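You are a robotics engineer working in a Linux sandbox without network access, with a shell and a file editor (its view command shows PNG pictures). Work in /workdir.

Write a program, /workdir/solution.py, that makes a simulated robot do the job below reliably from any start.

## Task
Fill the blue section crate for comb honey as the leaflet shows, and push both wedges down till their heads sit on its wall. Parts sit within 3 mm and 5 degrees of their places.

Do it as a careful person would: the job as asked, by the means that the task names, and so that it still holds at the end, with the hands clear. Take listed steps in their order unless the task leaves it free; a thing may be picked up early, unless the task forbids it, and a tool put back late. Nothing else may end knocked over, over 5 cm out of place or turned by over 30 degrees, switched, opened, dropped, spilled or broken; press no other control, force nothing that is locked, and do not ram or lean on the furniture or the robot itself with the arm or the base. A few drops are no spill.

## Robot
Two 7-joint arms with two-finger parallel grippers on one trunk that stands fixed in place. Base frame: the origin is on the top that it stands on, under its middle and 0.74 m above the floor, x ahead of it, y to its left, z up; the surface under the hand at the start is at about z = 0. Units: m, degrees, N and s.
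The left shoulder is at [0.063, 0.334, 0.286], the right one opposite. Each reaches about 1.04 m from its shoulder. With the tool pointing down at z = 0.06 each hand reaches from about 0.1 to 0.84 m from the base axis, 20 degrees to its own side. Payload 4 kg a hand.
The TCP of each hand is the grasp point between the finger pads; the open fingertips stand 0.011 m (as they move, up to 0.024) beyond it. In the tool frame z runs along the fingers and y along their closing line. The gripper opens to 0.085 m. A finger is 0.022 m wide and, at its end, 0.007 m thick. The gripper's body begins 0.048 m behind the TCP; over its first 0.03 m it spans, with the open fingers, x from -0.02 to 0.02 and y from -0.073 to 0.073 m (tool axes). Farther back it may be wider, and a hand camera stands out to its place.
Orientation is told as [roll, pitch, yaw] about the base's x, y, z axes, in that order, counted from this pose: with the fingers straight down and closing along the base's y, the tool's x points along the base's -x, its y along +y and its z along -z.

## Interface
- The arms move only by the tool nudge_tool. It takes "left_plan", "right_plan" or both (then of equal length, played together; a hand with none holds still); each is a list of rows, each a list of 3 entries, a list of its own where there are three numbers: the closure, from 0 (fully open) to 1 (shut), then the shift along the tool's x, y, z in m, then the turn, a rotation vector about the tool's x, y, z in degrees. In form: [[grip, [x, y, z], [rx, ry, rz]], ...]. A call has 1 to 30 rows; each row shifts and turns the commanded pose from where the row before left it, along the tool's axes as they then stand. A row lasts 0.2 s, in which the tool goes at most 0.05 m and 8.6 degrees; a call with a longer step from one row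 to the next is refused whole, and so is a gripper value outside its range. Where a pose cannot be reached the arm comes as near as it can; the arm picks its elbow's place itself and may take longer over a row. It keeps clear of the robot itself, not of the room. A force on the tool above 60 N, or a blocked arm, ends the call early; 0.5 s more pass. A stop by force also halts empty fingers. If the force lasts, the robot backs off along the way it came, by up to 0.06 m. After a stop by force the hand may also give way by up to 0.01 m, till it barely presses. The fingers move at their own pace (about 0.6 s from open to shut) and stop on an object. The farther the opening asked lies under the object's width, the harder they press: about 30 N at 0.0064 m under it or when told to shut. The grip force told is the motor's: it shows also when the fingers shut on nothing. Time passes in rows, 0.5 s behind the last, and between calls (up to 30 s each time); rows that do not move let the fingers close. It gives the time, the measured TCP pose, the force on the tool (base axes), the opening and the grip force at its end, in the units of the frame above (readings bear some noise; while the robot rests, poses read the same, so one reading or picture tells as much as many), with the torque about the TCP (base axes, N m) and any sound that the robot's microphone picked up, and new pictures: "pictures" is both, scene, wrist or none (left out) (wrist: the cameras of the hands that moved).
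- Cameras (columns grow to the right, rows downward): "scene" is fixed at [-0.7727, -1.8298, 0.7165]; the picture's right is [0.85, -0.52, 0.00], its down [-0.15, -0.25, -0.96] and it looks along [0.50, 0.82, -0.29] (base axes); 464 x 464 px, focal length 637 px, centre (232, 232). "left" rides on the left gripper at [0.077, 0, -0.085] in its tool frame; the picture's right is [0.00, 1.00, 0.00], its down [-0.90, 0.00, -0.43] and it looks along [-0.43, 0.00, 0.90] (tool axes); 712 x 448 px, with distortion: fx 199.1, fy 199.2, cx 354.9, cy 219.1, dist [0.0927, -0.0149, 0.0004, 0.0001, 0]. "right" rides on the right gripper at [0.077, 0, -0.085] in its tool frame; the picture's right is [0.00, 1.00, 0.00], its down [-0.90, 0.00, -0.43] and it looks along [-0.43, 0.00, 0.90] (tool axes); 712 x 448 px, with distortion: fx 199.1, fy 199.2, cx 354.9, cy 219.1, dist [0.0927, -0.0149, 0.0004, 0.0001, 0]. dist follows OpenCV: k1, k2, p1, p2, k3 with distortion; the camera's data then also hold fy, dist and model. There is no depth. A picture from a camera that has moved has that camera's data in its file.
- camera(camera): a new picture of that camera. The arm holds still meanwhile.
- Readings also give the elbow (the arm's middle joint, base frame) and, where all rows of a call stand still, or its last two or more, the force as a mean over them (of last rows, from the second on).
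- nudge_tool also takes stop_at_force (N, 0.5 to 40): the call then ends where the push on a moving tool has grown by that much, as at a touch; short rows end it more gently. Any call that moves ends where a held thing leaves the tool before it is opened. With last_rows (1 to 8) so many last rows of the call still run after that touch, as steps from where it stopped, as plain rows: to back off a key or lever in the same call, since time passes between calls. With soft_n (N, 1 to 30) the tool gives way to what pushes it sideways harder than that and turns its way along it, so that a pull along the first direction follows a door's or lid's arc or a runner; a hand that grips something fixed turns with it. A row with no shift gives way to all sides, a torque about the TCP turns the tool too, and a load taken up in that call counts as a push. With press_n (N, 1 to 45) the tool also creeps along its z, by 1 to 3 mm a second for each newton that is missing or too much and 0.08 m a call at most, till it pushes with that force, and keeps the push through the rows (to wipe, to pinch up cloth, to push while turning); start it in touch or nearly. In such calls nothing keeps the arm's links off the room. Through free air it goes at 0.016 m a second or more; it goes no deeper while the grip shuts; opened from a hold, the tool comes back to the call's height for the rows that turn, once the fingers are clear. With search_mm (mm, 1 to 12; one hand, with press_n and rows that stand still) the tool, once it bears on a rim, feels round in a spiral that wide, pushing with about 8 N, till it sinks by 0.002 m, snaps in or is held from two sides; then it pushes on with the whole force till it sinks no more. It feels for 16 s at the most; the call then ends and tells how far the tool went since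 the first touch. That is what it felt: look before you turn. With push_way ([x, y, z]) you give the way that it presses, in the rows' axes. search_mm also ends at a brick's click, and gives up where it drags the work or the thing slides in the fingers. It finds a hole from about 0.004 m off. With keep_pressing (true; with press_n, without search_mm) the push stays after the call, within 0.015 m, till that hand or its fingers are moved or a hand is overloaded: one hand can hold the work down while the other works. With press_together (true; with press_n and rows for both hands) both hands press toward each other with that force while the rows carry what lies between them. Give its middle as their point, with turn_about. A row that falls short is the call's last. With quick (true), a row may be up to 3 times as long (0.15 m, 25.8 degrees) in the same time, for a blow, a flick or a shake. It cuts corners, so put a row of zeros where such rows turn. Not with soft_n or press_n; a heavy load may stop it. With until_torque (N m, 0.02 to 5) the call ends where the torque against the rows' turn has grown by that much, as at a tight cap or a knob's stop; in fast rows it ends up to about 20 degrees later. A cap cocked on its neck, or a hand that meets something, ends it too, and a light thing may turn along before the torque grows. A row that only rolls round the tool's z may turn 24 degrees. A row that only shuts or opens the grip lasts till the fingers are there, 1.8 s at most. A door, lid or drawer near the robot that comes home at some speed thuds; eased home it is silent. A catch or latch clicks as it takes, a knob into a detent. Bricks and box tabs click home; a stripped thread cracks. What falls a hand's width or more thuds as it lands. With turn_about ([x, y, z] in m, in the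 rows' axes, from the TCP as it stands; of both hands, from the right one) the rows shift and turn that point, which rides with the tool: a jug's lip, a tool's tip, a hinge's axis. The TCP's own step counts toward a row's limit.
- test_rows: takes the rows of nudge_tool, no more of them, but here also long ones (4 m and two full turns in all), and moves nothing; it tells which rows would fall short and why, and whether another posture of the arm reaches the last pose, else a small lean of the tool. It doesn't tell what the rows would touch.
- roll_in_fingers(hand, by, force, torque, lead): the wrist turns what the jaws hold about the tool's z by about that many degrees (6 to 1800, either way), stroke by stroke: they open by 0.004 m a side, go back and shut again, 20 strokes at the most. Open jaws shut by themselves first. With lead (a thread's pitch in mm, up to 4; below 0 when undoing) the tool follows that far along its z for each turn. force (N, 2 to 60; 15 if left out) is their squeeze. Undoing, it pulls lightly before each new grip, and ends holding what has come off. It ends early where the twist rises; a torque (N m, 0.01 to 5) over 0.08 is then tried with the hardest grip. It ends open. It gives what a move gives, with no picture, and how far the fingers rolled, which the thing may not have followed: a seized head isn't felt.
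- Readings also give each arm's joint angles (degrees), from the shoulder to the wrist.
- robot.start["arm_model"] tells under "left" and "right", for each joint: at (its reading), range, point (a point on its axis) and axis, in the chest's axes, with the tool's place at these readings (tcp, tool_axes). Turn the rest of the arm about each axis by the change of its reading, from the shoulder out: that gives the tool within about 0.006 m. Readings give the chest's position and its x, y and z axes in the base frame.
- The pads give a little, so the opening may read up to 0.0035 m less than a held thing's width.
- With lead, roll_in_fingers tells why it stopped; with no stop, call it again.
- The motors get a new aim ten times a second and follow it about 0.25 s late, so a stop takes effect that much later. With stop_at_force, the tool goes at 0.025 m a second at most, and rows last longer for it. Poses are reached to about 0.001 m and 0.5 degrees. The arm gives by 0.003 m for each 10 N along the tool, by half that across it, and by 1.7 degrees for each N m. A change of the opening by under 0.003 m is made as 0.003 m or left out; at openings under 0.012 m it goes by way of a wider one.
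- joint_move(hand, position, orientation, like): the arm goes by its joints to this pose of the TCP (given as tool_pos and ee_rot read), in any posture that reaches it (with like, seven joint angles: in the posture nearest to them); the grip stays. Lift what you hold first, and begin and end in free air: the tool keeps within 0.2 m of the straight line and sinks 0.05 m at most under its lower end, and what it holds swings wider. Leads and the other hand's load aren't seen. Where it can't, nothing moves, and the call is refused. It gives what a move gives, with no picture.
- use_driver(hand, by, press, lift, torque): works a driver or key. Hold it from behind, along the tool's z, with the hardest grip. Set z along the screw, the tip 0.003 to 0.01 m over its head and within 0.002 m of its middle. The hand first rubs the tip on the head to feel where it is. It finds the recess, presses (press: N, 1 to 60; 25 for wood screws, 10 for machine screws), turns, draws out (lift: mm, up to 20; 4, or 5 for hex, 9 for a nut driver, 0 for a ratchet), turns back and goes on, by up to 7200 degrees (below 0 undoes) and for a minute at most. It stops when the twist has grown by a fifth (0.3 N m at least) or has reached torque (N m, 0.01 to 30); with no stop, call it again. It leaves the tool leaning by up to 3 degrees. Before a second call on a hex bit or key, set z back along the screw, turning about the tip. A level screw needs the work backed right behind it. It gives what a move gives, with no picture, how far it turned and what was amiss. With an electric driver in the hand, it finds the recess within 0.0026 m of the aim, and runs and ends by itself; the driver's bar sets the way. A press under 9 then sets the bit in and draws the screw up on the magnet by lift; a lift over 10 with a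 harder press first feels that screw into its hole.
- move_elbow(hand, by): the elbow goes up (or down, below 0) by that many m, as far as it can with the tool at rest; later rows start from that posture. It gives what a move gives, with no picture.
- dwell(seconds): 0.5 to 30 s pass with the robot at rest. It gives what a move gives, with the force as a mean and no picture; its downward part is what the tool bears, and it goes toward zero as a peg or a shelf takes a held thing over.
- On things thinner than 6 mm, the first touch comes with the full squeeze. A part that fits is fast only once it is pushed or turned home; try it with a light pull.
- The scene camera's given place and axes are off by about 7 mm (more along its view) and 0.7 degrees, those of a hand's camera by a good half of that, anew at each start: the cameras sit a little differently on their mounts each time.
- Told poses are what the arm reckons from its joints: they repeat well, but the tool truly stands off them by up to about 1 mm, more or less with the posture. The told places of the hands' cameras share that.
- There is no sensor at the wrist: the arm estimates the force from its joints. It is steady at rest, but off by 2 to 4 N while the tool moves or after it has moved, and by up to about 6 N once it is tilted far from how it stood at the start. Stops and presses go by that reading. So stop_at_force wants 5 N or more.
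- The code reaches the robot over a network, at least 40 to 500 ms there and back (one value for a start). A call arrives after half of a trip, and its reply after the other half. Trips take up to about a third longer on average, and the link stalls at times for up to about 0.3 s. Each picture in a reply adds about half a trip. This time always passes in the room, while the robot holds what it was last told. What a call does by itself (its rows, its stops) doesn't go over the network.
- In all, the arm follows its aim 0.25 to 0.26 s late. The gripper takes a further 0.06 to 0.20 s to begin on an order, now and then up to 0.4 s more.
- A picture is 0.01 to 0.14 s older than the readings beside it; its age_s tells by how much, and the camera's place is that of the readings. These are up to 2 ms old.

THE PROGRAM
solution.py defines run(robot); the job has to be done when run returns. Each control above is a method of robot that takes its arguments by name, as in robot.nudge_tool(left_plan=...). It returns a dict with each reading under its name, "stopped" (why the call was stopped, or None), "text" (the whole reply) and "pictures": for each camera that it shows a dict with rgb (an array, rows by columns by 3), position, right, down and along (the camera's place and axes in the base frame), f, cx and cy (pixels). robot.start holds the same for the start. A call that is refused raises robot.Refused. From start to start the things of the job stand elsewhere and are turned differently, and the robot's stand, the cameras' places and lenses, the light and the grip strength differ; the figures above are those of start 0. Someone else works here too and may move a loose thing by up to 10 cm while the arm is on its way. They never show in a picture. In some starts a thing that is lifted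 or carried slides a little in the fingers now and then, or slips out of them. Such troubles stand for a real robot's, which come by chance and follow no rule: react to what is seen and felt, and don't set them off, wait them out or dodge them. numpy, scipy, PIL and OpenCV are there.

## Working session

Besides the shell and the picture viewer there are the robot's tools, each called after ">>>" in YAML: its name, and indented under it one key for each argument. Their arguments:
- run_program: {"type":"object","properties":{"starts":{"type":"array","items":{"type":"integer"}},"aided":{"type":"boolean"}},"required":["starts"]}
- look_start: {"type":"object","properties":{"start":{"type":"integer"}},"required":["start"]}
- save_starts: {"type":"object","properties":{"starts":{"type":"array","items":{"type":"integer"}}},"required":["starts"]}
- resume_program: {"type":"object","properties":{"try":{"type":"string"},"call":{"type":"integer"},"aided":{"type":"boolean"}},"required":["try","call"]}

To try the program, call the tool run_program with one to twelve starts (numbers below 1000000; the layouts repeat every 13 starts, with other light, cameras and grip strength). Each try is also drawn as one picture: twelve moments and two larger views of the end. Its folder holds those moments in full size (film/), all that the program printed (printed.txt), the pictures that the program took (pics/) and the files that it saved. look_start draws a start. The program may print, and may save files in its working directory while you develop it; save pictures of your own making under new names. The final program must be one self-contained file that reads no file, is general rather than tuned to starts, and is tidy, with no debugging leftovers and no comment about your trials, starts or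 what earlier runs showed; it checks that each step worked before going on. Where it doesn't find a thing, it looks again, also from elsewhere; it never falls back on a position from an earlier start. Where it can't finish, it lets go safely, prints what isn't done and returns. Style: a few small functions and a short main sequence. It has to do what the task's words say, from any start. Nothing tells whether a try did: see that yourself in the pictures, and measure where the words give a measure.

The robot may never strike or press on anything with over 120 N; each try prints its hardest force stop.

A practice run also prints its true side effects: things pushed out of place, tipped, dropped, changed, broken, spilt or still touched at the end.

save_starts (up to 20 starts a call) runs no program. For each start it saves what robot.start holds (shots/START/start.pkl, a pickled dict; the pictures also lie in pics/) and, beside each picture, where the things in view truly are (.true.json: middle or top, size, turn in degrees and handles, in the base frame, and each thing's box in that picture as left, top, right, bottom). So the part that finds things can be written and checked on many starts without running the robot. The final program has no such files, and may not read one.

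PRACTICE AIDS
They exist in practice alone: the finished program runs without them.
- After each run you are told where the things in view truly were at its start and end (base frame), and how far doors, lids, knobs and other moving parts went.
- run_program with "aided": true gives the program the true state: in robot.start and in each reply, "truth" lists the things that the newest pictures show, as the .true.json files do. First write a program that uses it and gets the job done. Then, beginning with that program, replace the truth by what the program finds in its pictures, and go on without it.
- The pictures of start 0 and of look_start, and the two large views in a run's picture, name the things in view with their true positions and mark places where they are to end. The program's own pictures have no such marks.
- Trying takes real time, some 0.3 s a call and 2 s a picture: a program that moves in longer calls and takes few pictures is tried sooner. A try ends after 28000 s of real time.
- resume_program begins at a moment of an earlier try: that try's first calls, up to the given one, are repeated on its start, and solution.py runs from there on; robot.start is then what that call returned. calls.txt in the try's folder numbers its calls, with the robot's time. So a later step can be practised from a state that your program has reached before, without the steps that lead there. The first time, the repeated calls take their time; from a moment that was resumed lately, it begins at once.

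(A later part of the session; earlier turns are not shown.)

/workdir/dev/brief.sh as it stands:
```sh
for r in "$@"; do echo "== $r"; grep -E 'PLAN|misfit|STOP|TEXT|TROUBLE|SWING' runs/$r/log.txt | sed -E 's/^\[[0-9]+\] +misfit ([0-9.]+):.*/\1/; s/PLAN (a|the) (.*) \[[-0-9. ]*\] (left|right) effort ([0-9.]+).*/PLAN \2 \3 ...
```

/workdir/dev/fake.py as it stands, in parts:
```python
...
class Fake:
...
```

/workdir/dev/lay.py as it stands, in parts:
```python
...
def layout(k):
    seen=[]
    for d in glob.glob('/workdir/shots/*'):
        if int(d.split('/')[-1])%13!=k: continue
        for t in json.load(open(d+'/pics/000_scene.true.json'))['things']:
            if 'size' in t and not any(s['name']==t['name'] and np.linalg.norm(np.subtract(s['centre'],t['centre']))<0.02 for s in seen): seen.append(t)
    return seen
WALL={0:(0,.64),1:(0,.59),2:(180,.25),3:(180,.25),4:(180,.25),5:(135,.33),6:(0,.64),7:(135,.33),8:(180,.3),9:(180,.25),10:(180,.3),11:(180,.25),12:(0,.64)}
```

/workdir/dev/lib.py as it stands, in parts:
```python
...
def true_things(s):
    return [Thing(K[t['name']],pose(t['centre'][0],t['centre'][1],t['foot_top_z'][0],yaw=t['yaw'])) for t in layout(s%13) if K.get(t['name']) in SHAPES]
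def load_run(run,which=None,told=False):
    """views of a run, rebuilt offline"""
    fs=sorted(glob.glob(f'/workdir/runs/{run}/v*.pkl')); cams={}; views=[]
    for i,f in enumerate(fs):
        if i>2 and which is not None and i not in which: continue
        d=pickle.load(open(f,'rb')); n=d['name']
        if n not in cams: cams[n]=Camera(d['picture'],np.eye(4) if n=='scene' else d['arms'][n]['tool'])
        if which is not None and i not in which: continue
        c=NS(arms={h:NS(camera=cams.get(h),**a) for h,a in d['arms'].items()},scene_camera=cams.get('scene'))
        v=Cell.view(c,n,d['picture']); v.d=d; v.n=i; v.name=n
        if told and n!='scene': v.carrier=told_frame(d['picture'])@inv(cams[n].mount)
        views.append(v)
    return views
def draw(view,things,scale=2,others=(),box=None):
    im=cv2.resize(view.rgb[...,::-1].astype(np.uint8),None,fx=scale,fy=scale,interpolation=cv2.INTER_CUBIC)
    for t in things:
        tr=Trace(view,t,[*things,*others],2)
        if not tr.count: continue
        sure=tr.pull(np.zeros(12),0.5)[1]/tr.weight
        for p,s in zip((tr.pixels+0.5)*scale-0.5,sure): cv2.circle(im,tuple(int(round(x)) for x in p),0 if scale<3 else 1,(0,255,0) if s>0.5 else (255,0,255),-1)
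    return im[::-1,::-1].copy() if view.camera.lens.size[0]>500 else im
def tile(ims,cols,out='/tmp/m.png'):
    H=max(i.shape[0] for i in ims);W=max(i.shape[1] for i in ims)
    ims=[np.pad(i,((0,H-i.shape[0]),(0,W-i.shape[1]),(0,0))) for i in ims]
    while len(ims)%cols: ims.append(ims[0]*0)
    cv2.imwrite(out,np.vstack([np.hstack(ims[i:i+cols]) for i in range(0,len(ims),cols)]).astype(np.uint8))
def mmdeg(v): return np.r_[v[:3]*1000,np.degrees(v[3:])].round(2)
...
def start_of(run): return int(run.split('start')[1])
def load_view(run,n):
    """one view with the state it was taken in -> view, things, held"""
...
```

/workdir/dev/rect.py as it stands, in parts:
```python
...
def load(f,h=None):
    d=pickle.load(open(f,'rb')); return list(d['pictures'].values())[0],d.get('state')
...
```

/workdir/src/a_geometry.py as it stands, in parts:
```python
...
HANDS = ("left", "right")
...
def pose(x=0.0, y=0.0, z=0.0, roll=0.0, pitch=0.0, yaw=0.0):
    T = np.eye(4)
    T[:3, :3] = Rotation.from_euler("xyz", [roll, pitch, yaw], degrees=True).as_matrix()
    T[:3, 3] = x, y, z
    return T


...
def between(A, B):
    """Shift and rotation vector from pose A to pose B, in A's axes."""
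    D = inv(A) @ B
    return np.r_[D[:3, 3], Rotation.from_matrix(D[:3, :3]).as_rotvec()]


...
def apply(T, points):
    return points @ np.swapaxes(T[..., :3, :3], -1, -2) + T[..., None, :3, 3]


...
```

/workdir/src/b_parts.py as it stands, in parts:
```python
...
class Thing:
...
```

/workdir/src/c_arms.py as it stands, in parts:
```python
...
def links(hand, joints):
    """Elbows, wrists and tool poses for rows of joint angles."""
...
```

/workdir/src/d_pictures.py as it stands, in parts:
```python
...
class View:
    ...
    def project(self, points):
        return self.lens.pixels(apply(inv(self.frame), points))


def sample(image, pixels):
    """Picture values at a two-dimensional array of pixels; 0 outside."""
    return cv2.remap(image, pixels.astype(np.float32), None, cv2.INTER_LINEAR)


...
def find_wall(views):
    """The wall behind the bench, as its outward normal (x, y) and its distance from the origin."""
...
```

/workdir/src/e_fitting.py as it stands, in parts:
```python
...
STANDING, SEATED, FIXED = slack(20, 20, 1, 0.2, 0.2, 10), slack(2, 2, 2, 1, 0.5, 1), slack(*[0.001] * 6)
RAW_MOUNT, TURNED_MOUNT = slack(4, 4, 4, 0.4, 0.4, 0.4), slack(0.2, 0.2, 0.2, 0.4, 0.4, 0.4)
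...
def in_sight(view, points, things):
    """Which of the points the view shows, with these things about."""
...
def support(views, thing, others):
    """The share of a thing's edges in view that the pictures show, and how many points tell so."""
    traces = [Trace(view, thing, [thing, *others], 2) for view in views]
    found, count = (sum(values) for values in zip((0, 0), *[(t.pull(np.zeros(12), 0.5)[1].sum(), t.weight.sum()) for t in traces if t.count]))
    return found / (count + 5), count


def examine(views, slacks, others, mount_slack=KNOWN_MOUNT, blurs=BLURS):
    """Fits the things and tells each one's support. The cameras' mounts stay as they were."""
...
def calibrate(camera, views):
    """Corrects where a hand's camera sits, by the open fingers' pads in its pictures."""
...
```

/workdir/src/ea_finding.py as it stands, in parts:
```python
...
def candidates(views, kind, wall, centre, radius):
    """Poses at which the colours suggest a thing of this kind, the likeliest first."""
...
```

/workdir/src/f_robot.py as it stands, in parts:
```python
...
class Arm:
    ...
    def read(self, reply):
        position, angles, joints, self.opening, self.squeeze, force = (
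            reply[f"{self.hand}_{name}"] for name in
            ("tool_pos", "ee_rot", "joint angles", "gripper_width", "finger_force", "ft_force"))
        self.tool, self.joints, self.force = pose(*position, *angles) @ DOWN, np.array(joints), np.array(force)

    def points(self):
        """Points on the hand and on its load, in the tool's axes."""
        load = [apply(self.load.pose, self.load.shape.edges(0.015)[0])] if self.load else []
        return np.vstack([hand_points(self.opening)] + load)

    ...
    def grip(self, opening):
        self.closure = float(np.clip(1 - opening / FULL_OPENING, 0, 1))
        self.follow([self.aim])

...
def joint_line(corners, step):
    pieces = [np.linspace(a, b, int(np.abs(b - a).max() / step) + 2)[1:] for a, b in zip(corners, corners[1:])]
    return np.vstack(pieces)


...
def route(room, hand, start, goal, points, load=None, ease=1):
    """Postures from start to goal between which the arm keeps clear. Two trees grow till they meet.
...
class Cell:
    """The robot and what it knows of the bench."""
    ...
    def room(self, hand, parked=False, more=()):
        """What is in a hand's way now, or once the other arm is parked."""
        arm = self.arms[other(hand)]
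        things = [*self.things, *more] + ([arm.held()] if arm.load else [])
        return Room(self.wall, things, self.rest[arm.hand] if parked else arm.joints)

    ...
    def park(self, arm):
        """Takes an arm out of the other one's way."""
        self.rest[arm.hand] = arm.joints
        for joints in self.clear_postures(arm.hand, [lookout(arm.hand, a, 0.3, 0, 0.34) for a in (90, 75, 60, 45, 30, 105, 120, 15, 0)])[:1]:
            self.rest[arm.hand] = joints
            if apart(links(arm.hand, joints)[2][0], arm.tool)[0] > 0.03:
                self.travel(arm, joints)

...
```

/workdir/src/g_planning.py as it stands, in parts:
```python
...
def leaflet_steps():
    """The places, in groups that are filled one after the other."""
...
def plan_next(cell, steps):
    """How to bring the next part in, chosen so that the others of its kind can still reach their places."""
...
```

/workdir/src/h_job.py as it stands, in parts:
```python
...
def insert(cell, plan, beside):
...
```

```bash
cd /workdir; bash dev/brief.sh $(cd runs; ls -d 014_*) | cut -c1-260
```

```text
== 014_start13

[67] PLAN separator right 8.7 1.2 1.5 1.0 1.6 2.2 0.6 
[138] PLAN back row right 13.1 [197] SWING OFF right [ 12. -9. -77. 124. -7. 78. 9.] [-13. -4. -5. -2. -2. 1. 9.] 2.3 1.2 1.5 0.4 1.4 1.9 
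[245] PLAN back row left 8.8 7.0 0.9 1.9 1.5 1.3 0.8 
[311] PLAN front row right 5.3 1.9 0.9 1.7 0.8 1.6 0.7 
[388] PLAN front row left 4.6 6.1 0.6 0.5 1.5 1.1 1.2 
[450] PLAN follower right 5.6 2.3 1.7 1.3 1.6 1.1 1.1 
[521] PLAN wedge right 10.3 0.9 0.8 0.9 0.8 
[592] PLAN wedge right 3.9 0.9 1.0 2.9 1.1 2.4 
== 014_start14

[83] PLAN separator left 4.5 [105] STOP(the force on the tool ) [105] TROUBLE the left arm stopped short: stopped (left hand): the force on the tool passed its limit at 60 N (the readings are from after the stop); the commanded pose is now the measured one 
== 014_start15

[79] PLAN separator left 5.6 1.4 0.9 1.3 1.5 1.4 0.5 
[167] PLAN back row left 8.3 1.9 1.2 1.2 0.6 1.7 1.1 
[281] PLAN back row left 2.8 6.0 1.3 1.2 1.8 0.9 0.8 
[381] PLAN front row right 5.5 1.8 0.4 1.3 1.4 1.0 0.9 
[466] PLAN front row left 2.9 6.2 0.7 1.4 1.0 1.1 0.8 
[560] PLAN follower left 3.3 1.9 1.1 6.2 0.8 1.0 5.4 2.0 2.3 1.2 6.2 1.2 1.3 2.0 [691] STOP(the force on the tool ) 0.8 
[700] PLAN wedge left 2.4 1.4 1.4 1.3 0.4 
[776] PLAN wedge left 0.3 1.6 0.3 0.7 0.6 
== 014_start16

[69] PLAN separator left 5.0 1.9 0.9 0.9 0.5 1.4 0.7 
[140] PLAN back row right 15.0 1.0 1.4 1.4 2.1 0.9 1.9 
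[224] PLAN back row right 7.9 6.4 1.1 1.0 1.2 1.1 0.8 
[301] PLAN front row right 8.2 1.5 0.8 1.7 0.7 1.4 1.5 
[378] PLAN front row right 4.5 7.3 0.3 0.7 0.9 1.2 1.2 
[447] PLAN follower left 2.6 0.6 1.0 1.4 1.7 0.8 1.0 
[517] PLAN wedge right 3.3 2.2 0.6 1.6 0.3 
[584] PLAN wedge left 0.2 1.8 0.9 1.1 0.4 
== 014_start17
[76] TROUBLE can't find the section 
== 014_start18

[64] PLAN separator left 2.7 1.9 0.7 1.2 1.4 1.5 1.3 
[144] PLAN back row left 0.6 2.2 1.1 0.9 1.6 1.2 0.7 
[215] PLAN back row left 0.5 7.5 1.2 1.7 1.8 1.3 1.3 
[282] PLAN front row left 3.1 3.8 0.4 1.4 3.4 4.6 1.3 0.7 1.1 3.3 2.7 0.9 
[379] PLAN front row left 2.5 6.8 5.2 5.2 
== 014_start19

[78] PLAN separator left 2.8 [124] TROUBLE no free way for the right arm 2.4 0.9 1.0 0.6 1.2 1.5 
[169] PLAN back row right 5.7 2.2 1.4 0.9 2.0 1.2 0.9 
[259] PLAN back row right 2.5 26.5 1.1 1.2 1.2 1.5 0.9 
[332] PLAN front row right 6.3 70.2 1.7 1.2 1.4 1.0 0.6 
[400] PLAN front row left 4.0 8.1 0.7 1.0 1.1 1.0 0.6 
[469] PLAN follower right 1.4 0.9 1.0 0.6 2.1 1.5 0.6 
[546] PLAN wedge left 5.6 [564] TROUBLE the wedge isn't where it was 
== 014_start21
[71] TROUBLE can't find the follower 
== 014_start22

[77] PLAN separator left 3.2 2.0 0.8 0.7 1.1 0.8 0.6 
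[158] PLAN back row right 8.3 1.3 1.2 0.9 1.3 1.8 1.0 
[247] PLAN back row right 3.7 12.6 0.8 0.7 1.0 0.5 0.6 
[329] PLAN front row right 6.5 3.3 1.3 2.0 0.5 1.7 0.7 
[413] PLAN front row right 3.7 7.0 1.0 0.9 1.2 0.9 0.6 
[486] PLAN follower left 2.7 2.1 2.2 [540] TROUBLE the crate isn't where it was 
== 014_start23

[73] PLAN separator left 4.5 2.4 0.6 1.5 1.4 0.8 0.7 
[151] PLAN back row left 7.5 1.0 0.9 0.9 0.6 0.8 0.8 
[245] PLAN back row left 4.9 5.7 0.7 1.8 1.3 1.2 0.7 
[326] PLAN front row left 11.8 1.8 1.0 1.9 1.0 1.1 1.0 
[414] PLAN front row left 2.7 6.7 0.7 1.6 0.9 2.3 0.5 
[490] PLAN follower left 2.3 0.8 0.8 2.1 1.4 2.5 2.3 1.5 
[569] PLAN wedge left 1.5 1.5 1.3 0.5 3.8 
[633] PLAN wedge left 0.7 2.0 0.8 1.3 3.9 
== 014_start24

[72] PLAN separator left 7.7 2.6 1.2 1.0 0.8 1.5 0.5 
[147] PLAN back row right 7.0 2.3 1.3 1.7 0.9 1.0 1.1 
[228] PLAN back row right 1.9 7.0 1.1 0.8 2.6 1.0 0.5 
[291] PLAN front row right 4.5 1.8 0.9 0.7 1.0 1.0 1.8 
[360] PLAN front row right 2.2 9.0 1.3 0.8 0.6 2.2 1.4 
[420] PLAN follower left 4.8 3.4 1.2 0.9 2.2 2.0 1.3 
[502] PLAN wedge left 1.9 2.3 0.8 1.7 0.6 
[560] PLAN wedge left 1.3 1.3 1.3 2.2 0.7 3.6 
== 014_start33
[10] TROUBLE no free way for the left arm 
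```

View /workdir/runs/014_start14/film.png

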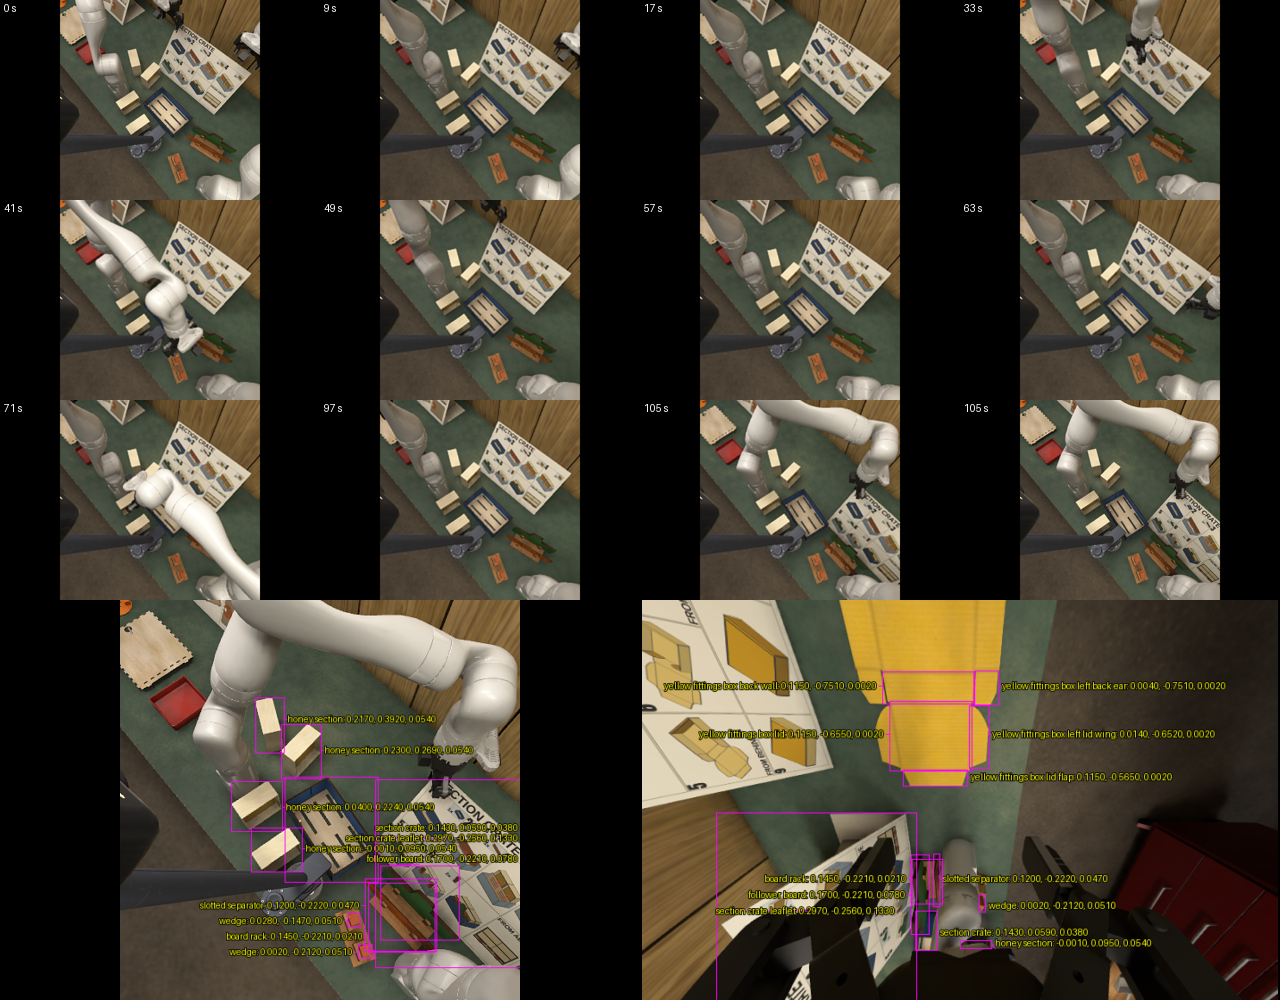

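```bash
cd /workdir; cat dev/lay.py | head -30; python - <<'EOF'
import pickle,glob,numpy as np,sys
sys.path.insert(0,'dev')
from lay import WALL
for r in sorted(glob.glob('runs/014_*')):
    s=int(r.split('start')[1]); ws=[]
    for f in sorted(glob.glob(r+'/v*.pkl'))[:16]:
        w=pickle.load(open(f,'rb'))['wall']
        if w is not None:
            t=(round(np.degrees(np.arctan2(w[1],w[0]))),round(w[2],3))
            if not ws or ws[-1]!=t: ws.append(t)
    print(s,WALL[s%13],[(a,float(b)) for a,b in ws])
EOF
cat runs/014_start14/log.txt | cut -c1-200; cat dev/show.py
```

```text
import json,glob,numpy as np
def layout(k):
    seen=[]
    for d in glob.glob('/workdir/shots/*'):
        if int(d.split('/')[-1])%13!=k: continue
        for t in json.load(open(d+'/pics/000_scene.true.json'))['things']:
            if 'size' in t and not any(s['name']==t['name'] and np.linalg.norm(np.subtract(s['centre'],t['centre']))<0.02 for s in seen): seen.append(t)
    return seen
WALL={0:(0,.64),1:(0,.59),2:(180,.25),3:(180,.25),4:(180,.25),5:(135,.33),6:(0,.64),7:(135,.33),8:(180,.3),9:(180,.25),10:(180,.3),11:(180,.25),12:(0,.64)}
13 (0, 0.64) [(0, 0.655), (0, 0.64)]
14 (0, 0.59) [(0, 0.6)]
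15 (180, 0.25) [(180, 0.24)]
16 (180, 0.25) [(180, 0.245), (180, 0.24)]
17 (180, 0.25) [(180, 0.2), (180, 0.19)]
18 (135, 0.33) [(135, 0.29)]
19 (0, 0.64) [(0, 0.64)]
21 (180, 0.3) [(180, 0.29)]
22 (180, 0.25) [(180, 0.245), (180, 0.255), (180, 0.24)]
23 (180, 0.3) [(180, 0.3), (180, 0.29)]
24 (180, 0.25) [(180, 0.24), (180, 0.245), (180, 0.24)]
33 (135, 0.33) [(135, 0.3)]
[9]   travel left [-90.  -1.  -0. 102.  -0.  80.   0.] off [-2.  0. -1. -0.  0.  0. -0.]
[20]   travel right [-90.  -1.  -0. 102.  -0.  80.  -0.] off [ 6. -0.  7.  0. -0. -0.  1.]
[27]   travel left [ -0.   1.   0. 111.   0.  68.   0.] off [-15.   0. -15.  -0.   0.  -0.  -0.]
[32]   travel left [ 30.   1.   0. 111.  -0.  68.   0.] off [-9.  0. -8. -0.  0. -0.  0.]
[36]   travel left [ 60.   1.  -0. 111.   0.  68.   0.] off [-4.  0. -4. -0. -0. -0.  0.]
[41]   travel left [ 90.   8.  -0. 107.   0.  45.   0.] off [-1.  0. -1. -0. -0.  0.  0.]
[53]   travel left [-90.  -1.  -0. 102.  -0.  80.   0.] off [13. -0. 13.  0.  0. -0. -0.]
[61]   travel right [ 30.   1.   0. 111.  -0.  68.  -0.] off [-6. -0. -6. -0.  0. -0.  0.]
[66]   travel right [ 60.   1.  -0. 111.   0.  68.  -0.] off [-21.   1. -21.  -0.   1.  -0.  -0.]
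[70]   travel right [ 90.   8.  -0. 107.   0.  45.  -0.] off [-1. -0. -1. -0.  0. -0. -1.]
[83]   travel right [-90.  -1.  -0. 102.  -0.  80.  -0.] off [14. -1. 14.  1.  0. -0. -0.]
[83] PLAN the separator [0.    0.011] left effort 4.5 part [ 0.18  -0.211  0.011] grasp [0.06  0.    0.071] z [ 0.  0. -1.] x [-1.  0.  0.] real 103
[97]   grip 14.0 -> 13.9 0.1N
[105]   STOP left stopped (left hand): the force on the tool passed its limit at 60 N (the readings are from after the stop); the commanded pose is now the measured one tool [ 0.343 -0.05   0.247] F [
[105] TROUBLE the left arm stopped short: stopped (left hand): the force on the tool passed its limit at 60 N (the readings are from after the stop); the commanded pose is now the measured one
# show.py scale cols run:n ...   (state as before the look)
exec(open('/workdir/dev/lib.py').read())
ims=[]
for a in sys.argv[3:]:
    run,ns=a.split(':')
    for n in ns.split(','):
        v,th,held=load_view(run,int(n)); k=float(sys.argv[1])
        im=draw(v,th+([held] if held else []),k); im=im[:,int(130*k):-int(130*k)].copy(); cv2.putText(im,f'{run}:{n}',(3,14),0,0.5,(255,255,255),1); ims.append(im)
tile(ims,int(sys.argv[2]))
```

```bash
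cd /workdir; tail -4 runs/014_start14/calls.txt | cut -c1-600; ls runs/014_start14 runs/014_start14/film; python - <<'EOF'
import json
for t in json.load(open('/workdir/shots/1/pics/000_scene.true.json'))['things']:
    if 'leaflet' in t['name']: print(t)
EOF
```

```text
35 83.2 s joint_move
36 96.6 s nudge_tool
37 101.4 s joint_move
38 104.7 s joint_move
runs/014_start14:
calls.txt
film
film.png
log.txt
pics
printed.txt
solution.py
v000.pkl
v001.pkl
v002.pkl
v003.pkl
v004.pkl
v005.pkl
v006.pkl
v007.pkl
v008.pkl
v009.pkl
v010.pkl
v011.pkl

runs/014_start14/film:
00_0s.png
01_9s.png
02_17s.png
03_33s.png
04_41s.png
05_49s.png
06_57s.png
07_63s.png
08_71s.png
09_97s.png
10_105s.png
11_105s.png
{'name': 'section crate leaflet', 'centre': [0.424, 0.104, 0.133], 'size': [0.42, 0.193, 0.265], 'yaw': -85.0, 'tilt': 0, 'foot_top_z': [0.0, 0.265], 'box': [201, 12, 423, 214]}
```

```bash
cd /workdir; cat > /tmp/a.py <<'EOF'
exec(open('/workdir/dev/lib.py').read()); exec(open('/workdir/dev/fake.py').read())
st=pickle.load(open(f'/workdir/shots/1/start.pkl','rb')); cell=Cell(Fake(st)); cell.wall=np.array([1,0,0.6])
for h in sorted(HANDS,key=lambda h:-abs(cell.arms[h].tool[1,3])): cell.park(cell.arms[h])
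cell.things=true_things(1); steps=leaflet_steps(); p=plan_next(cell,steps); arm=cell.arms[p.hand]; arm.grip(0.014)
arm.joints=np.array([-77,-1.2,13,101.7,0,79.6,0.]); cell.arms['right'].joints=np.array([-76,-2,14,102.7,0,79.6,0.])
cs=route(cell.room('left'),'left',arm.joints,p.over_part,arm.points())
for c in cs: print(c.round(), links('left',c)[2][0,:3,3])
print(links('left',joint_line(cs,10))[2][:,:3,3])
EOF
OMP_NUM_THREADS=1 python /tmp/a.py; python - <<'EOF'
import cv2,numpy as np
a=[cv2.imread('/workdir/runs/014_start14/film/'+n) for n in('09_97s.png','10_105s.png')]
print(a[0].shape); cv2.imwrite('/tmp/m.png',np.hstack(a))
EOF
```

```text
[-77.  -1.  13. 102.   0.  80.   0.] [0.06  0.63  0.339]
[ 4. 14.  4. 95. -4. 71. -8.] [0.458 0.312 0.283]
[78. 31.  0. 87. -0. 62. -4.] [ 0.163 -0.153  0.191]
[[ 0.116  0.636  0.335]
 [ 0.174  0.631  0.329]
 [ 0.232  0.615  0.324]
 [ 0.288  0.588  0.318]
 [ 0.339  0.55   0.311]
 [ 0.383  0.502  0.305]
 [ 0.419  0.445  0.298]
 [ 0.444  0.381  0.29 ]
 [ 0.458  0.312  0.283]
 [ 0.462  0.245  0.273]
 [ 0.455  0.176  0.263]
 [ 0.435  0.107  0.252]
 [ 0.403  0.041  0.241]
 [ 0.359 -0.02   0.229]
 [ 0.303 -0.075  0.217]
 [ 0.238 -0.12   0.204]
 [ 0.163 -0.153  0.191]]
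(400, 640, 3)
```

```bash
cd /workdir; cat > /tmp/a.py <<'EOF'
exec(open('/workdir/dev/lib.py').read())
ims=[]
T=pose(0.424,0.104,0,yaw=-85)
for n in (3,5,6,9,10,11):
    v,_,_=load_view('014_start14',n); im=v.rgb[...,::-1].astype(np.uint8).copy()
    for col,top in (((0,0,255),0.0965),((0,255,0),0.0375)):
        c=np.array([[-.21,-.0965,0],[.21,-.0965,0],[.21,top,.265],[-.21,top,.265],[-.21,-.0965,0]])
        pts=np.vstack([np.linspace(a,b,30) for a,b in zip(c,c[1:])])
        for p in v.project(apply(T,pts)): cv2.circle(im,(int(p[0]),int(p[1])),1,col,-1)
    ims.append(im[::-1,::-1])
tile(ims,2)
EOF
OMP_NUM_THREADS=1 python /tmp/a.py; python - <<'EOF'
import sys; sys.path.insert(0,'/workdir/dev')
from lay import *
for k in range(13):
    a,c=WALL[k]; n=np.array([np.cos(np.radians(a)),np.sin(np.radians(a))])
    print(k,[(t['name'][:8],round(c-n@t['centre'][:2],3),t['size'],round((t['yaw']-a+90+180)%360-180)) for t in layout(k) if 'leaflet' in t['name']])
EOF
```

```text
0 [('section ', np.float64(0.157), [0.42, 0.193, 0.265], 8)]
1 [('section ', np.float64(0.166), [0.42, 0.193, 0.265], 5)]
2 []
3 []
4 []
5 [('section ', np.float64(0.155), [0.42, 0.193, 0.265], 2)]
6 [('section ', np.float64(0.12), [0.42, 0.193, 0.265], 1)]
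7 [('section ', np.float64(0.186), [0.42, 0.193, 0.265], -2)]
8 [('section ', np.float64(0.141), [0.42, 0.193, 0.265], -2)]
9 []
10 []
11 []
12 [('section ', np.float64(0.126), [0.42, 0.193, 0.265], 3)]
```

View /tmp/m.png

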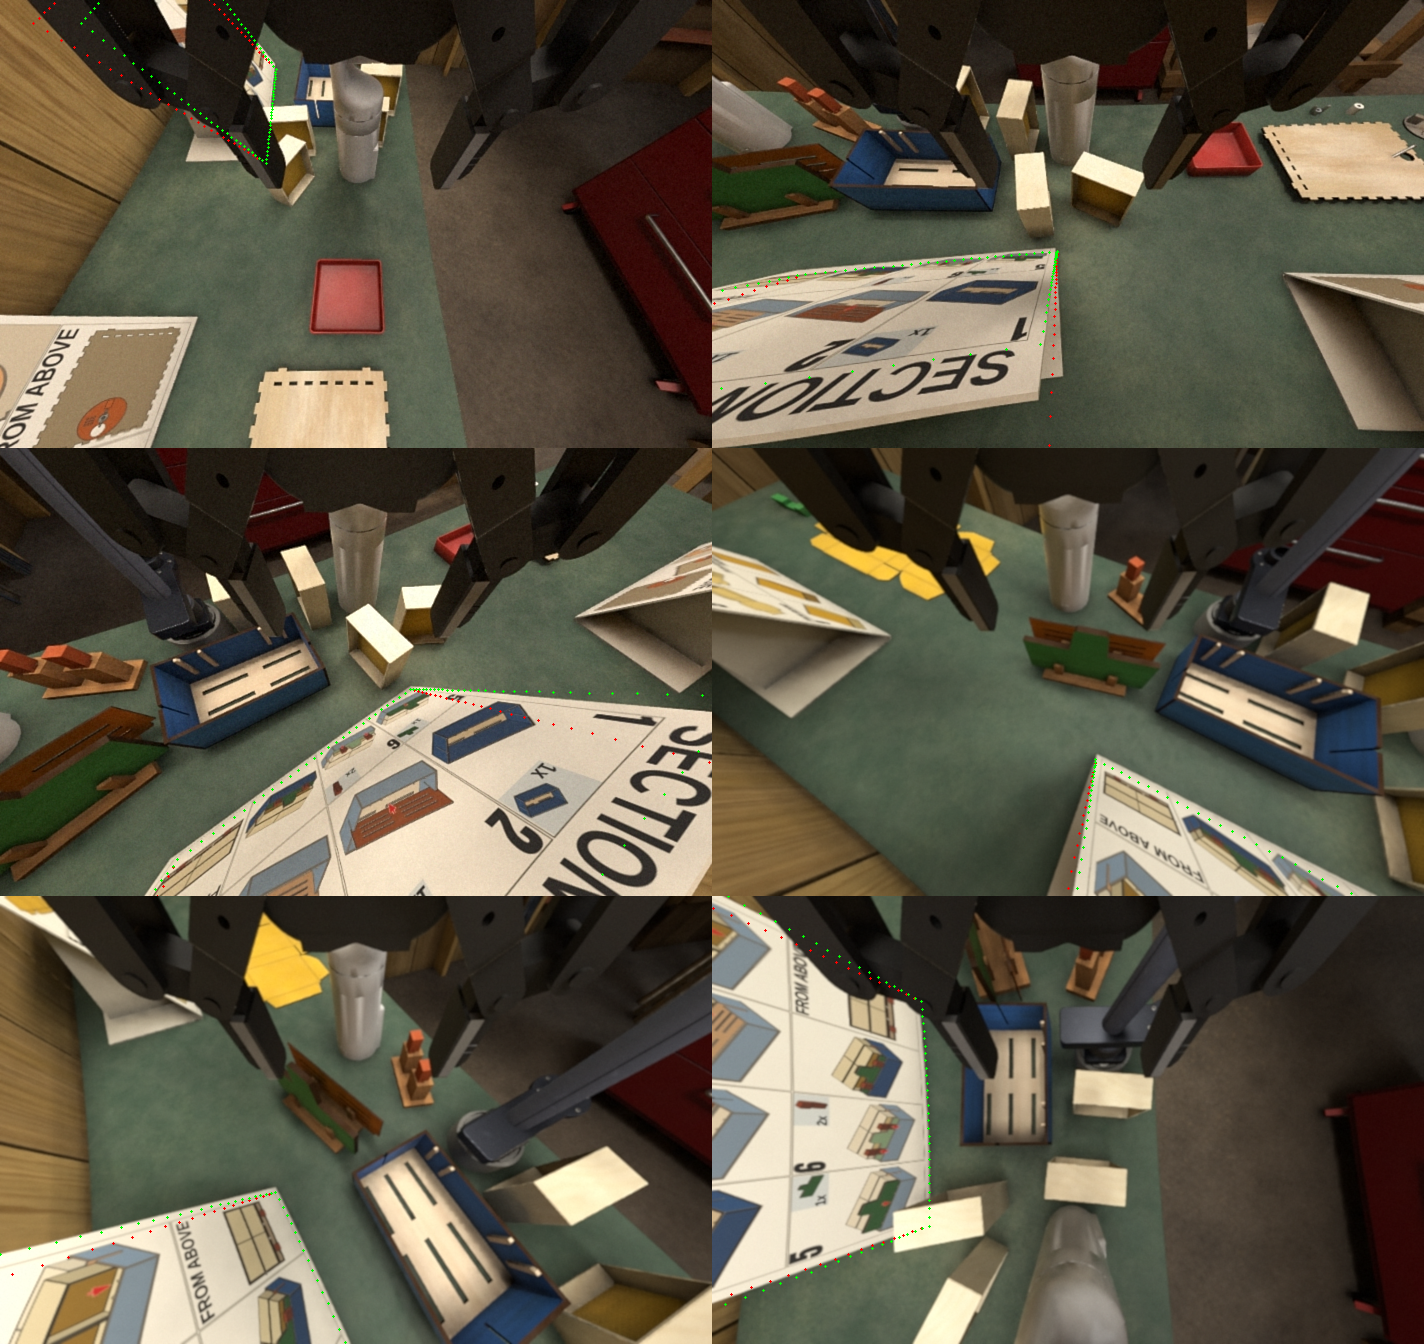

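```bash
cd /workdir; cat dev/t_find.py; cat > /tmp/a.py <<'EOF'
exec(open('/workdir/dev/lib.py').read())
for run in ('014_start17','014_start21'):
    views=load_run(run); s=start_of(run); wall=find_wall(views); tt=true_things(s)
    for cam in {v.camera for v in views if v.name!='scene'}: calibrate(cam,views)
    vs=[v for v in views if v.name!='scene']
    print(run,wall,len(vs))
    for t in tt:
        c=Thing(t.kind,t.pose); o=[x for x in tt if x is not t]
        sh=examine(vs,{c:STANDING},o,TURNED_MOUNT)
        print(t.kind,t.pose[:2,3],np.round(sh,2),support(vs,c,o)[1].round(),mmdeg(between(t.pose,c.pose)))
    for kind in ('section','follower'):
        print(kind,[g[:2,3].round(3).tolist()+[round(np.degrees(np.arctan2(g[1,0],g[0,0])))] for g in islice(candidates(vs,kind,wall,tt[0].pose[:2,3] if tt[0].kind=='crate' else [t for t in tt if t.kind=='crate'][0].pose[:2,3],0.55),8)])
    tile([draw(v,tt,1) for v in vs],3,f'/tmp/{run}.png')
EOF
OMP_NUM_THREADS=1 python /tmp/a.py
```

```text
exec(open('/workdir/dev/lib.py').read())
import time
from multiprocessing import Pool
cv2.setNumThreads(1)
def one(run):
    vs=load_run(run); T=true_things(start_of(run)); wall=find_wall(vs); t0=time.time()
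    vs=vs[1:]; [calibrate(c,vs) for c in {v.camera for v in vs}]; known=[]; c=np.array([0.3,0]); r=0.9
    for kind,n in (('crate',1),('section',4),('follower',1),('separator',1),('wedge rack',1)):
        known+=find(vs,kind,n,known,wall,c,r,TURNED_MOUNT if kind=='crate' else KNOWN_MOUNT)
        c,r=known[0].pose[:2,3],0.55
        fit(vs,dict.fromkeys(known,STANDING),(),TURNED_MOUNT,BLURS[1:])
    known+=wedges_in(known[-1],vs,known[:-1])
    out=[]
    for th in known:
        ts=[t for t in T if t.kind==th.kind]
        if not ts: continue
        t=min(ts,key=lambda t:apart(t.pose,th.pose)[0]); d,a=apart(t.pose,th.pose)
        if th.kind not in('crate','wedge'): a=min(a,180-a)
        out.append(f'{th.kind[:3]} {d*1000:.1f},{a:.1f}')
    return run[4:]+' '+' '.join(out)+str([round(between(known[-3].pose,w.pose)[1]*1000,1) for w in known[-2:]]).replace('np.float64','')+f' {time.time()-t0:.1f}s'
with Pool(2) as p:
    for l in p.map(one,SURVEYS): print(l)
014_start17 [-1.     0.017  0.2  ] 11
crate [ 0.207 -0.338] [0.8] 3566.0 [ 0.06  0.69  0.52  0.23  0.1  -0.14]
separator [ 0.18  -0.062] [0.73] 1341.0 [-0.15  0.77  0.03 -0.01  0.05  0.25]
section [ 0.372 -0.55 ] [0.7] 912.0 [-0.27 -0.33  0.86 -0.28  0.18 -0.09]
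section [ 0.362 -0.285] [0.71] 1582.0 [-0.77 -0.1   0.11 -0.09 -0.07  0.17]
section [ 0.21  -0.562] [0.72] 652.0 [ 0.02 -0.44  0.8   0.05  0.04  0.53]
section [ 0.067 -0.468] [0.67] 674.0 [ 0.24 -1.58 -0.4   0.15  0.21  0.12]
follower [ 0.132 -0.046] [0.82] 420.0 [ 0.38 -0.03 -0.27  0.02 -0.03  0.15]
wedge [ 0.319 -0.106] [0.77] 198.0 [ 0.25  0.59 -0.02  0.02 -0.02 -0.14]
wedge [ 0.355 -0.046] [0.79] 231.0 [ 0.23 -0.18 -0.13  0.06 -0.03  0.46]
wedge rack [ 0.339 -0.077] [0.81] 1070.0 [-0.21  0.45  0.16  0.06 -0.05  0.28]
section [[0.363, -0.286, 135], [0.071, -0.442, 80], [0.215, -0.562, 0], [0.179, -0.554, 170], [0.163, 0.11, 135], [-0.025, -0.418, 55], [0.199, 0.126, 50], [0.071, -0.226, 90]]
follower [[0.139, -0.05, 70]]
014_start21 [-1.    0.    0.29] 11
crate [0.167 0.547] [0.72] 3622.0 [-0.54  0.57  0.71  0.07  0.1  -0.37]
separator [0.137 0.801] [0.63] 1355.0 [-0.18  0.48  0.65  0.02  0.05  0.55]
section [0.326 0.46 ] [0.75] 1408.0 [ 0.2  -0.61 -0.05  0.1  -0.05  0.31]
section [0.255 0.283] [0.74] 1121.0 [-0.15 -0.48  0.23 -0.06 -0.14  0.03]
section [0.013 0.204] [0.71] 499.0 [-0.58 -0.96 -0.08  0.03 -0.01 -0.06]
section [0.009 0.49 ] [0.72] 622.0 [-0.65 -0.58  0.85  0.01  0.13 -0.04]
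follower [0.087 0.801] [0.76] 576.0 [-0.51  0.4  -0.14  0.13  0.05  0.41]
wedge [0.339 0.685] [0.74] 238.0 [-0.82  0.23  0.04 -0.   -0.03 -0.2 ]
wedge [0.34  0.755] [0.76] 184.0 [-0.15  1.67  0.17 -0.   -0.01  0.79]
wedge rack [0.341 0.72 ] [0.76] 1072.0 [-0.52  0.12  0.31 -0.06  0.01 -0.38]
section [[0.327, 0.459, 115], [0.255, 0.279, 80], [0.015, 0.203, 90], [0.011, 0.487, 90], [-0.109, 0.351, 0], [-0.101, 0.739, 85], [-0.109, 0.771, 160], [0.147, 0.595, 85]]
follower [[0.095, 0.799, 90], [0.043, 0.867, 120], [-0.021, 0.979, 120], [-0.081, 0.447, 75], [-0.093, 0.403, 75], [-0.069, 0.491, 75], [-0.109, 0.311, 80], [0.007, 0.671, 20]]
```

```bash
cd /workdir; cat > /tmp/a.py <<'EOF'
exec(open('/workdir/dev/lib.py').read())
run='014_start17'; views=load_run(run)[1:]; ims=[]
P=np.array([[0.372,-0.55,0.108],[0.362,-0.285,0.108],[0.21,-0.562,0.108],[0.067,-0.468,0.108]])
for v in views:
    px=v.project(P); print(v.n,v.name,[(sample(v.rgb,p[None,None])[0,0].round().tolist(),round(float(sample(v.maps['pale'],p[None,None])[0,0]),1),round(float(sample(v.free,p[None,None])[0,0]),1)) for p in px if 0<p[0]<712 and 0<p[1]<448])
    ims.append(cv2.resize(v.rgb[::-1,::-1,::-1],None,fx=.6,fy=.6))
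tile(ims,3)
EOF
OMP_NUM_THREADS=1 python /tmp/a.py
```

```text
1 right [([255.0, 255.0, 255.0], 1.0, 1.0), ([255.0, 255.0, 255.0], 1.0, 1.0)]
2 left []
3 right [([253.0, 254.0, 254.0], 1.0, 1.0), ([84.0, 73.0, 65.0], 0.0, 0.0), ([255.0, 255.0, 255.0], 1.0, 1.0), ([255.0, 255.0, 255.0], 1.0, 0.0)]
4 left []
5 left [([255.0, 255.0, 255.0], 1.0, 1.0), ([255.0, 255.0, 255.0], 1.0, 1.0)]
6 left [([254.0, 255.0, 255.0], 1.0, 1.0)]
7 right [([254.0, 254.0, 255.0], 1.0, 1.0), ([255.0, 255.0, 254.0], 1.0, 0.9), ([255.0, 255.0, 255.0], 1.0, 1.0), ([255.0, 255.0, 254.0], 1.0, 1.0)]
8 right [([254.0, 254.0, 254.0], 1.0, 1.0), ([255.0, 255.0, 255.0], 1.0, 1.0), ([255.0, 255.0, 255.0], 1.0, 1.0), ([255.0, 255.0, 255.0], 1.0, 1.0)]
9 right [([254.0, 254.0, 255.0], 1.0, 1.0), ([255.0, 255.0, 255.0], 1.0, 1.0), ([255.0, 255.0, 255.0], 1.0, 1.0), ([255.0, 255.0, 254.0], 1.0, 0.2)]
10 right [([254.0, 254.0, 255.0], 1.0, 1.0), ([255.0, 255.0, 255.0], 1.0, 1.0), ([51.0, 42.0, 34.0], 0.0, 0.0), ([58.0, 44.0, 26.0], 0.0, 0.0)]
11 right [([48.0, 38.0, 27.0], 0.0, 0.0), ([255.0, 255.0, 255.0], 1.0, 1.0), ([65.0, 53.0, 42.0], 0.0, 0.0), ([44.0, 34.0, 20.0], 0.0, 0.0)]
```

View /tmp/m.png

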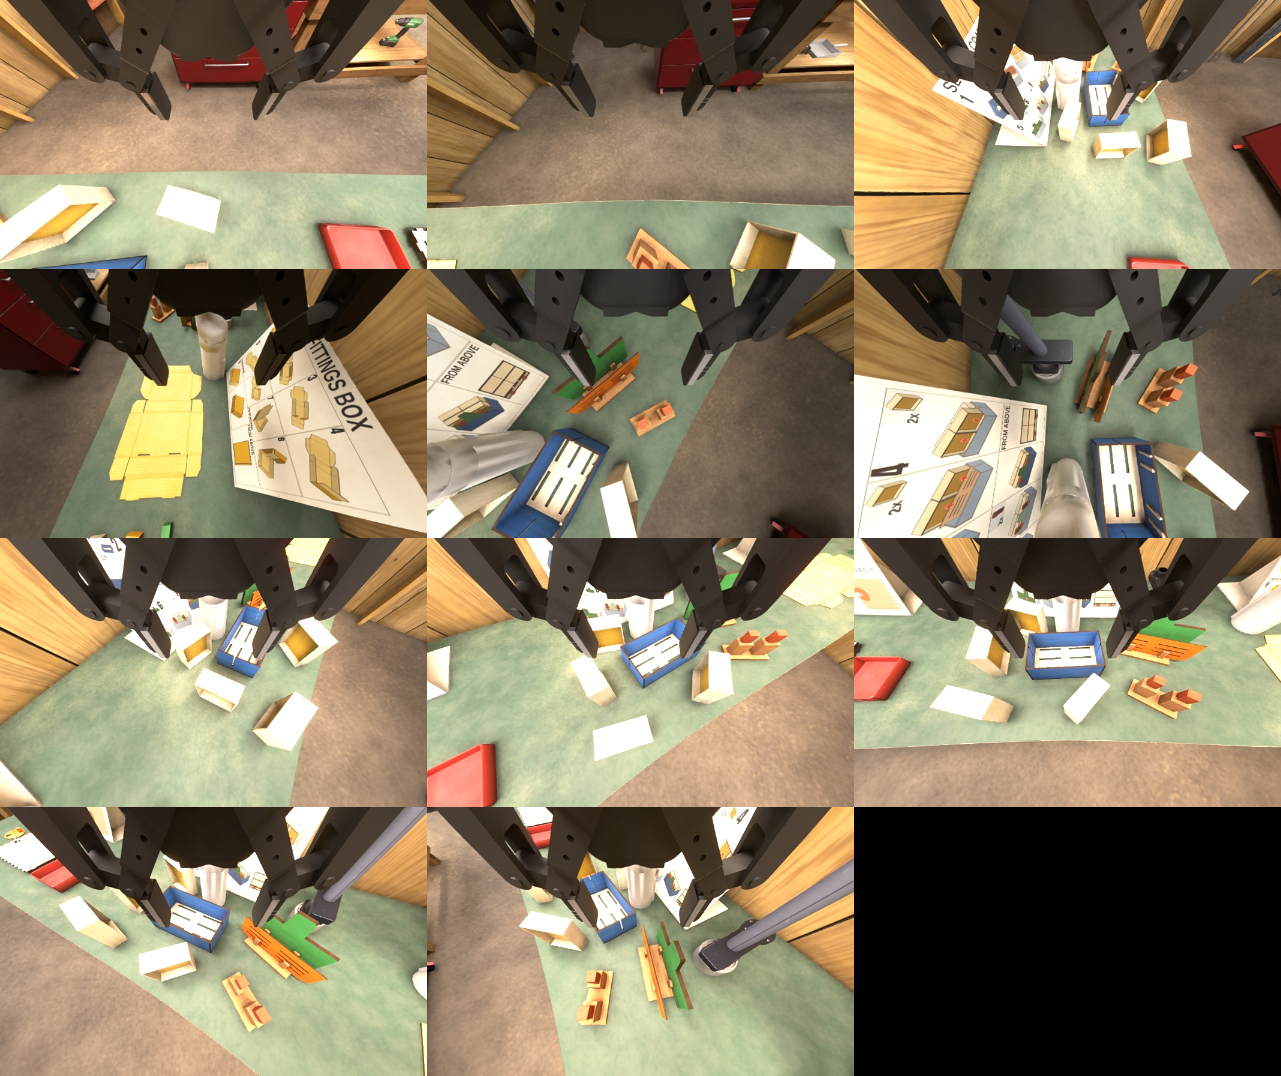

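```bash
cd /workdir; cat > dev/t_col.py <<'EOF'
exec(open('/workdir/dev/lib.py').read())
runs=sorted(g.split('/')[-1] for p in('009','010','013','014') for g in glob.glob(f'/workdir/runs/{p}_*'))
rows=[]
for run in runs:
    n=len(glob.glob(f'/workdir/runs/{run}/v*.pkl'))
    if n<11: continue
    vs=load_run(run,range(12))[1:]; tt=true_things(start_of(run))
    for name in HANDS:
        acc={}
        for v in vs:
            if v.name!=name: continue
            def take(k,P):
                ok=in_sight(v,P,tt); acc.setdefault(k,[]).extend(sample(v.rgb,v.project(P)[None])[0][ok])
            for t in tt:
                if t.kind=='section': take('top',apply(t.pose,np.array([[x,0,.108] for x in(-.03,0,.03)])))
                if t.kind=='follower': take('fol',apply(t.pose,np.array([[x,y,.065] for x in(-.06,0,.06) for y in(-.005,.005)])))
                if t.kind=='separator': take('sep',apply(t.pose,np.array([[x,y,.064] for x in(-.06,0,.06) for y in(-.0015,.0015)])))
                if t.kind=='wedge': take('wed',apply(t.pose,np.array([[0,0,.082]])))
                if t.kind=='crate':
                    take('cra',apply(t.pose,np.array([[x,y,.05] for x in(-.06,0,.06) for y in(-.0665,.0665,.0615)])))
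                    take('ben',apply(t.pose,np.array([[x,y,0] for x in np.linspace(-.2,.2,9) for y in(-.11,-.09,.09,.11)])))
        rows.append((run,name,{k:np.median(a,0) for k,a in acc.items() if len(a)}))
rows.sort(key=lambda r:r[2].get('ben',[0,0])[1])
for r in rows[:8]+rows[8:-10:5]+rows[-10:]: print(r[0][4:],r[1][0],' '.join(k+str(r[2][k].astype(int)).replace('  ',' ') for k in('ben','top','fol','sep','wed','cra') if k in r[2]))
EOF
OMP_NUM_THREADS=1 python dev/t_col.py
```

```text
start1 r ben[70 75 62] top[223 217 179] fol[37 58 22] sep[79 40 15] cra[35 47 54]
start1 r ben[74 80 64] top[232 229 198] fol[37 54 22] sep[79 41 12] cra[35 48 57]
start0 l ben[75 81 65] top[254 251 223] cra[42 55 73]
start13 l ben[77 82 64] top[254 254 228] cra[49 62 78]
start20 l ben[73 83 69] top[232 217 186] fol[30 49 20] sep[55 27 7] wed[123 56 32] cra[31 47 56]
start0 l ben[77 84 67] top[254 254 236] cra[42 57 73]
start18 l ben[78 85 69] top[225 220 195] fol[35 60 27] sep[89 55 24] wed[173 88 61] cra[33 43 47]
start9 r ben[78 85 73] top[224 221 215] fol[45 80 42] sep[138 69 20] wed[182 91 60] cra[32 59 78]
start9 r ben[79 85 73] top[235 232 223] fol[40 75 38] sep[141 70 19] wed[187 92 61] cra[34 55 82]
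start6 l ben[82 94 81] top[252 248 235] fol[49 99 50] sep[156 84 38] wed[135 76 46] cra[55 69 88]
start19 r ben[95 97 77] top[245 228 200] fol[46 60 30] sep[81 54 24] wed[189 85 51] cra[64 62 72]
start6 r ben[ 91 101 87] top[247 245 226] fol[43 67 32] sep[80 47 18] wed[187 92 57] cra[59 71 92]
start5 l ben[ 94 103 84] top[242 241 221] fol[50 80 38] sep[106 58 24] wed[211 103 61] cra[41 49 57]
start4 l ben[ 97 110 90] top[223 225 224] fol[62 74 43] sep[89 57 28] wed[226 117 72] cra[58 70 77]
start4 r ben[102 114 94] top[249 249 246] fol[52 96 47] sep[179 89 24] wed[231 116 71] cra[ 49 70 105]
start2 r ben[109 121 99] top[252 253 250] cra[74 93 95]
start11 l ben[109 127 104] top[242 248 248] fol[ 56 100 48] sep[151 86 36] wed[235 133 84] cra[ 58 83 114]
start16 r ben[119 127 97] top[254 254 246] fol[ 62 110 49] sep[202 98 24] wed[254 137 80] cra[ 63 82 114]
start10 r ben[118 133 107] top[254 254 254]
start11 r ben[122 136 111] top[255 254 254] wed[253 130 77] cra[80 76 85]
start22 r ben[135 139 110] top[254 254 254] fol[ 66 113 54] sep[230 113 31] wed[254 165 111] cra[ 64 89 124]
start18 r ben[139 151 128] top[254 253 251] cra[49 67 89]
start23 l ben[133 152 127] top[254 254 254] fol[77 97 57] sep[186 93 29] wed[255 174 123] cra[ 70 104 148]
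start23 r ben[137 155 130] top[245 247 253]
start5 r ben[163 167 135] top[255 255 255] cra[ 70 96 145]
start5 r ben[166 169 137] top[254 254 254] cra[ 71 100 146]
start17 r ben[188 200 158] top[254 254 254] fol[107 177 89] sep[252 155 57] wed[254 206 133] cra[104 133 187]
```

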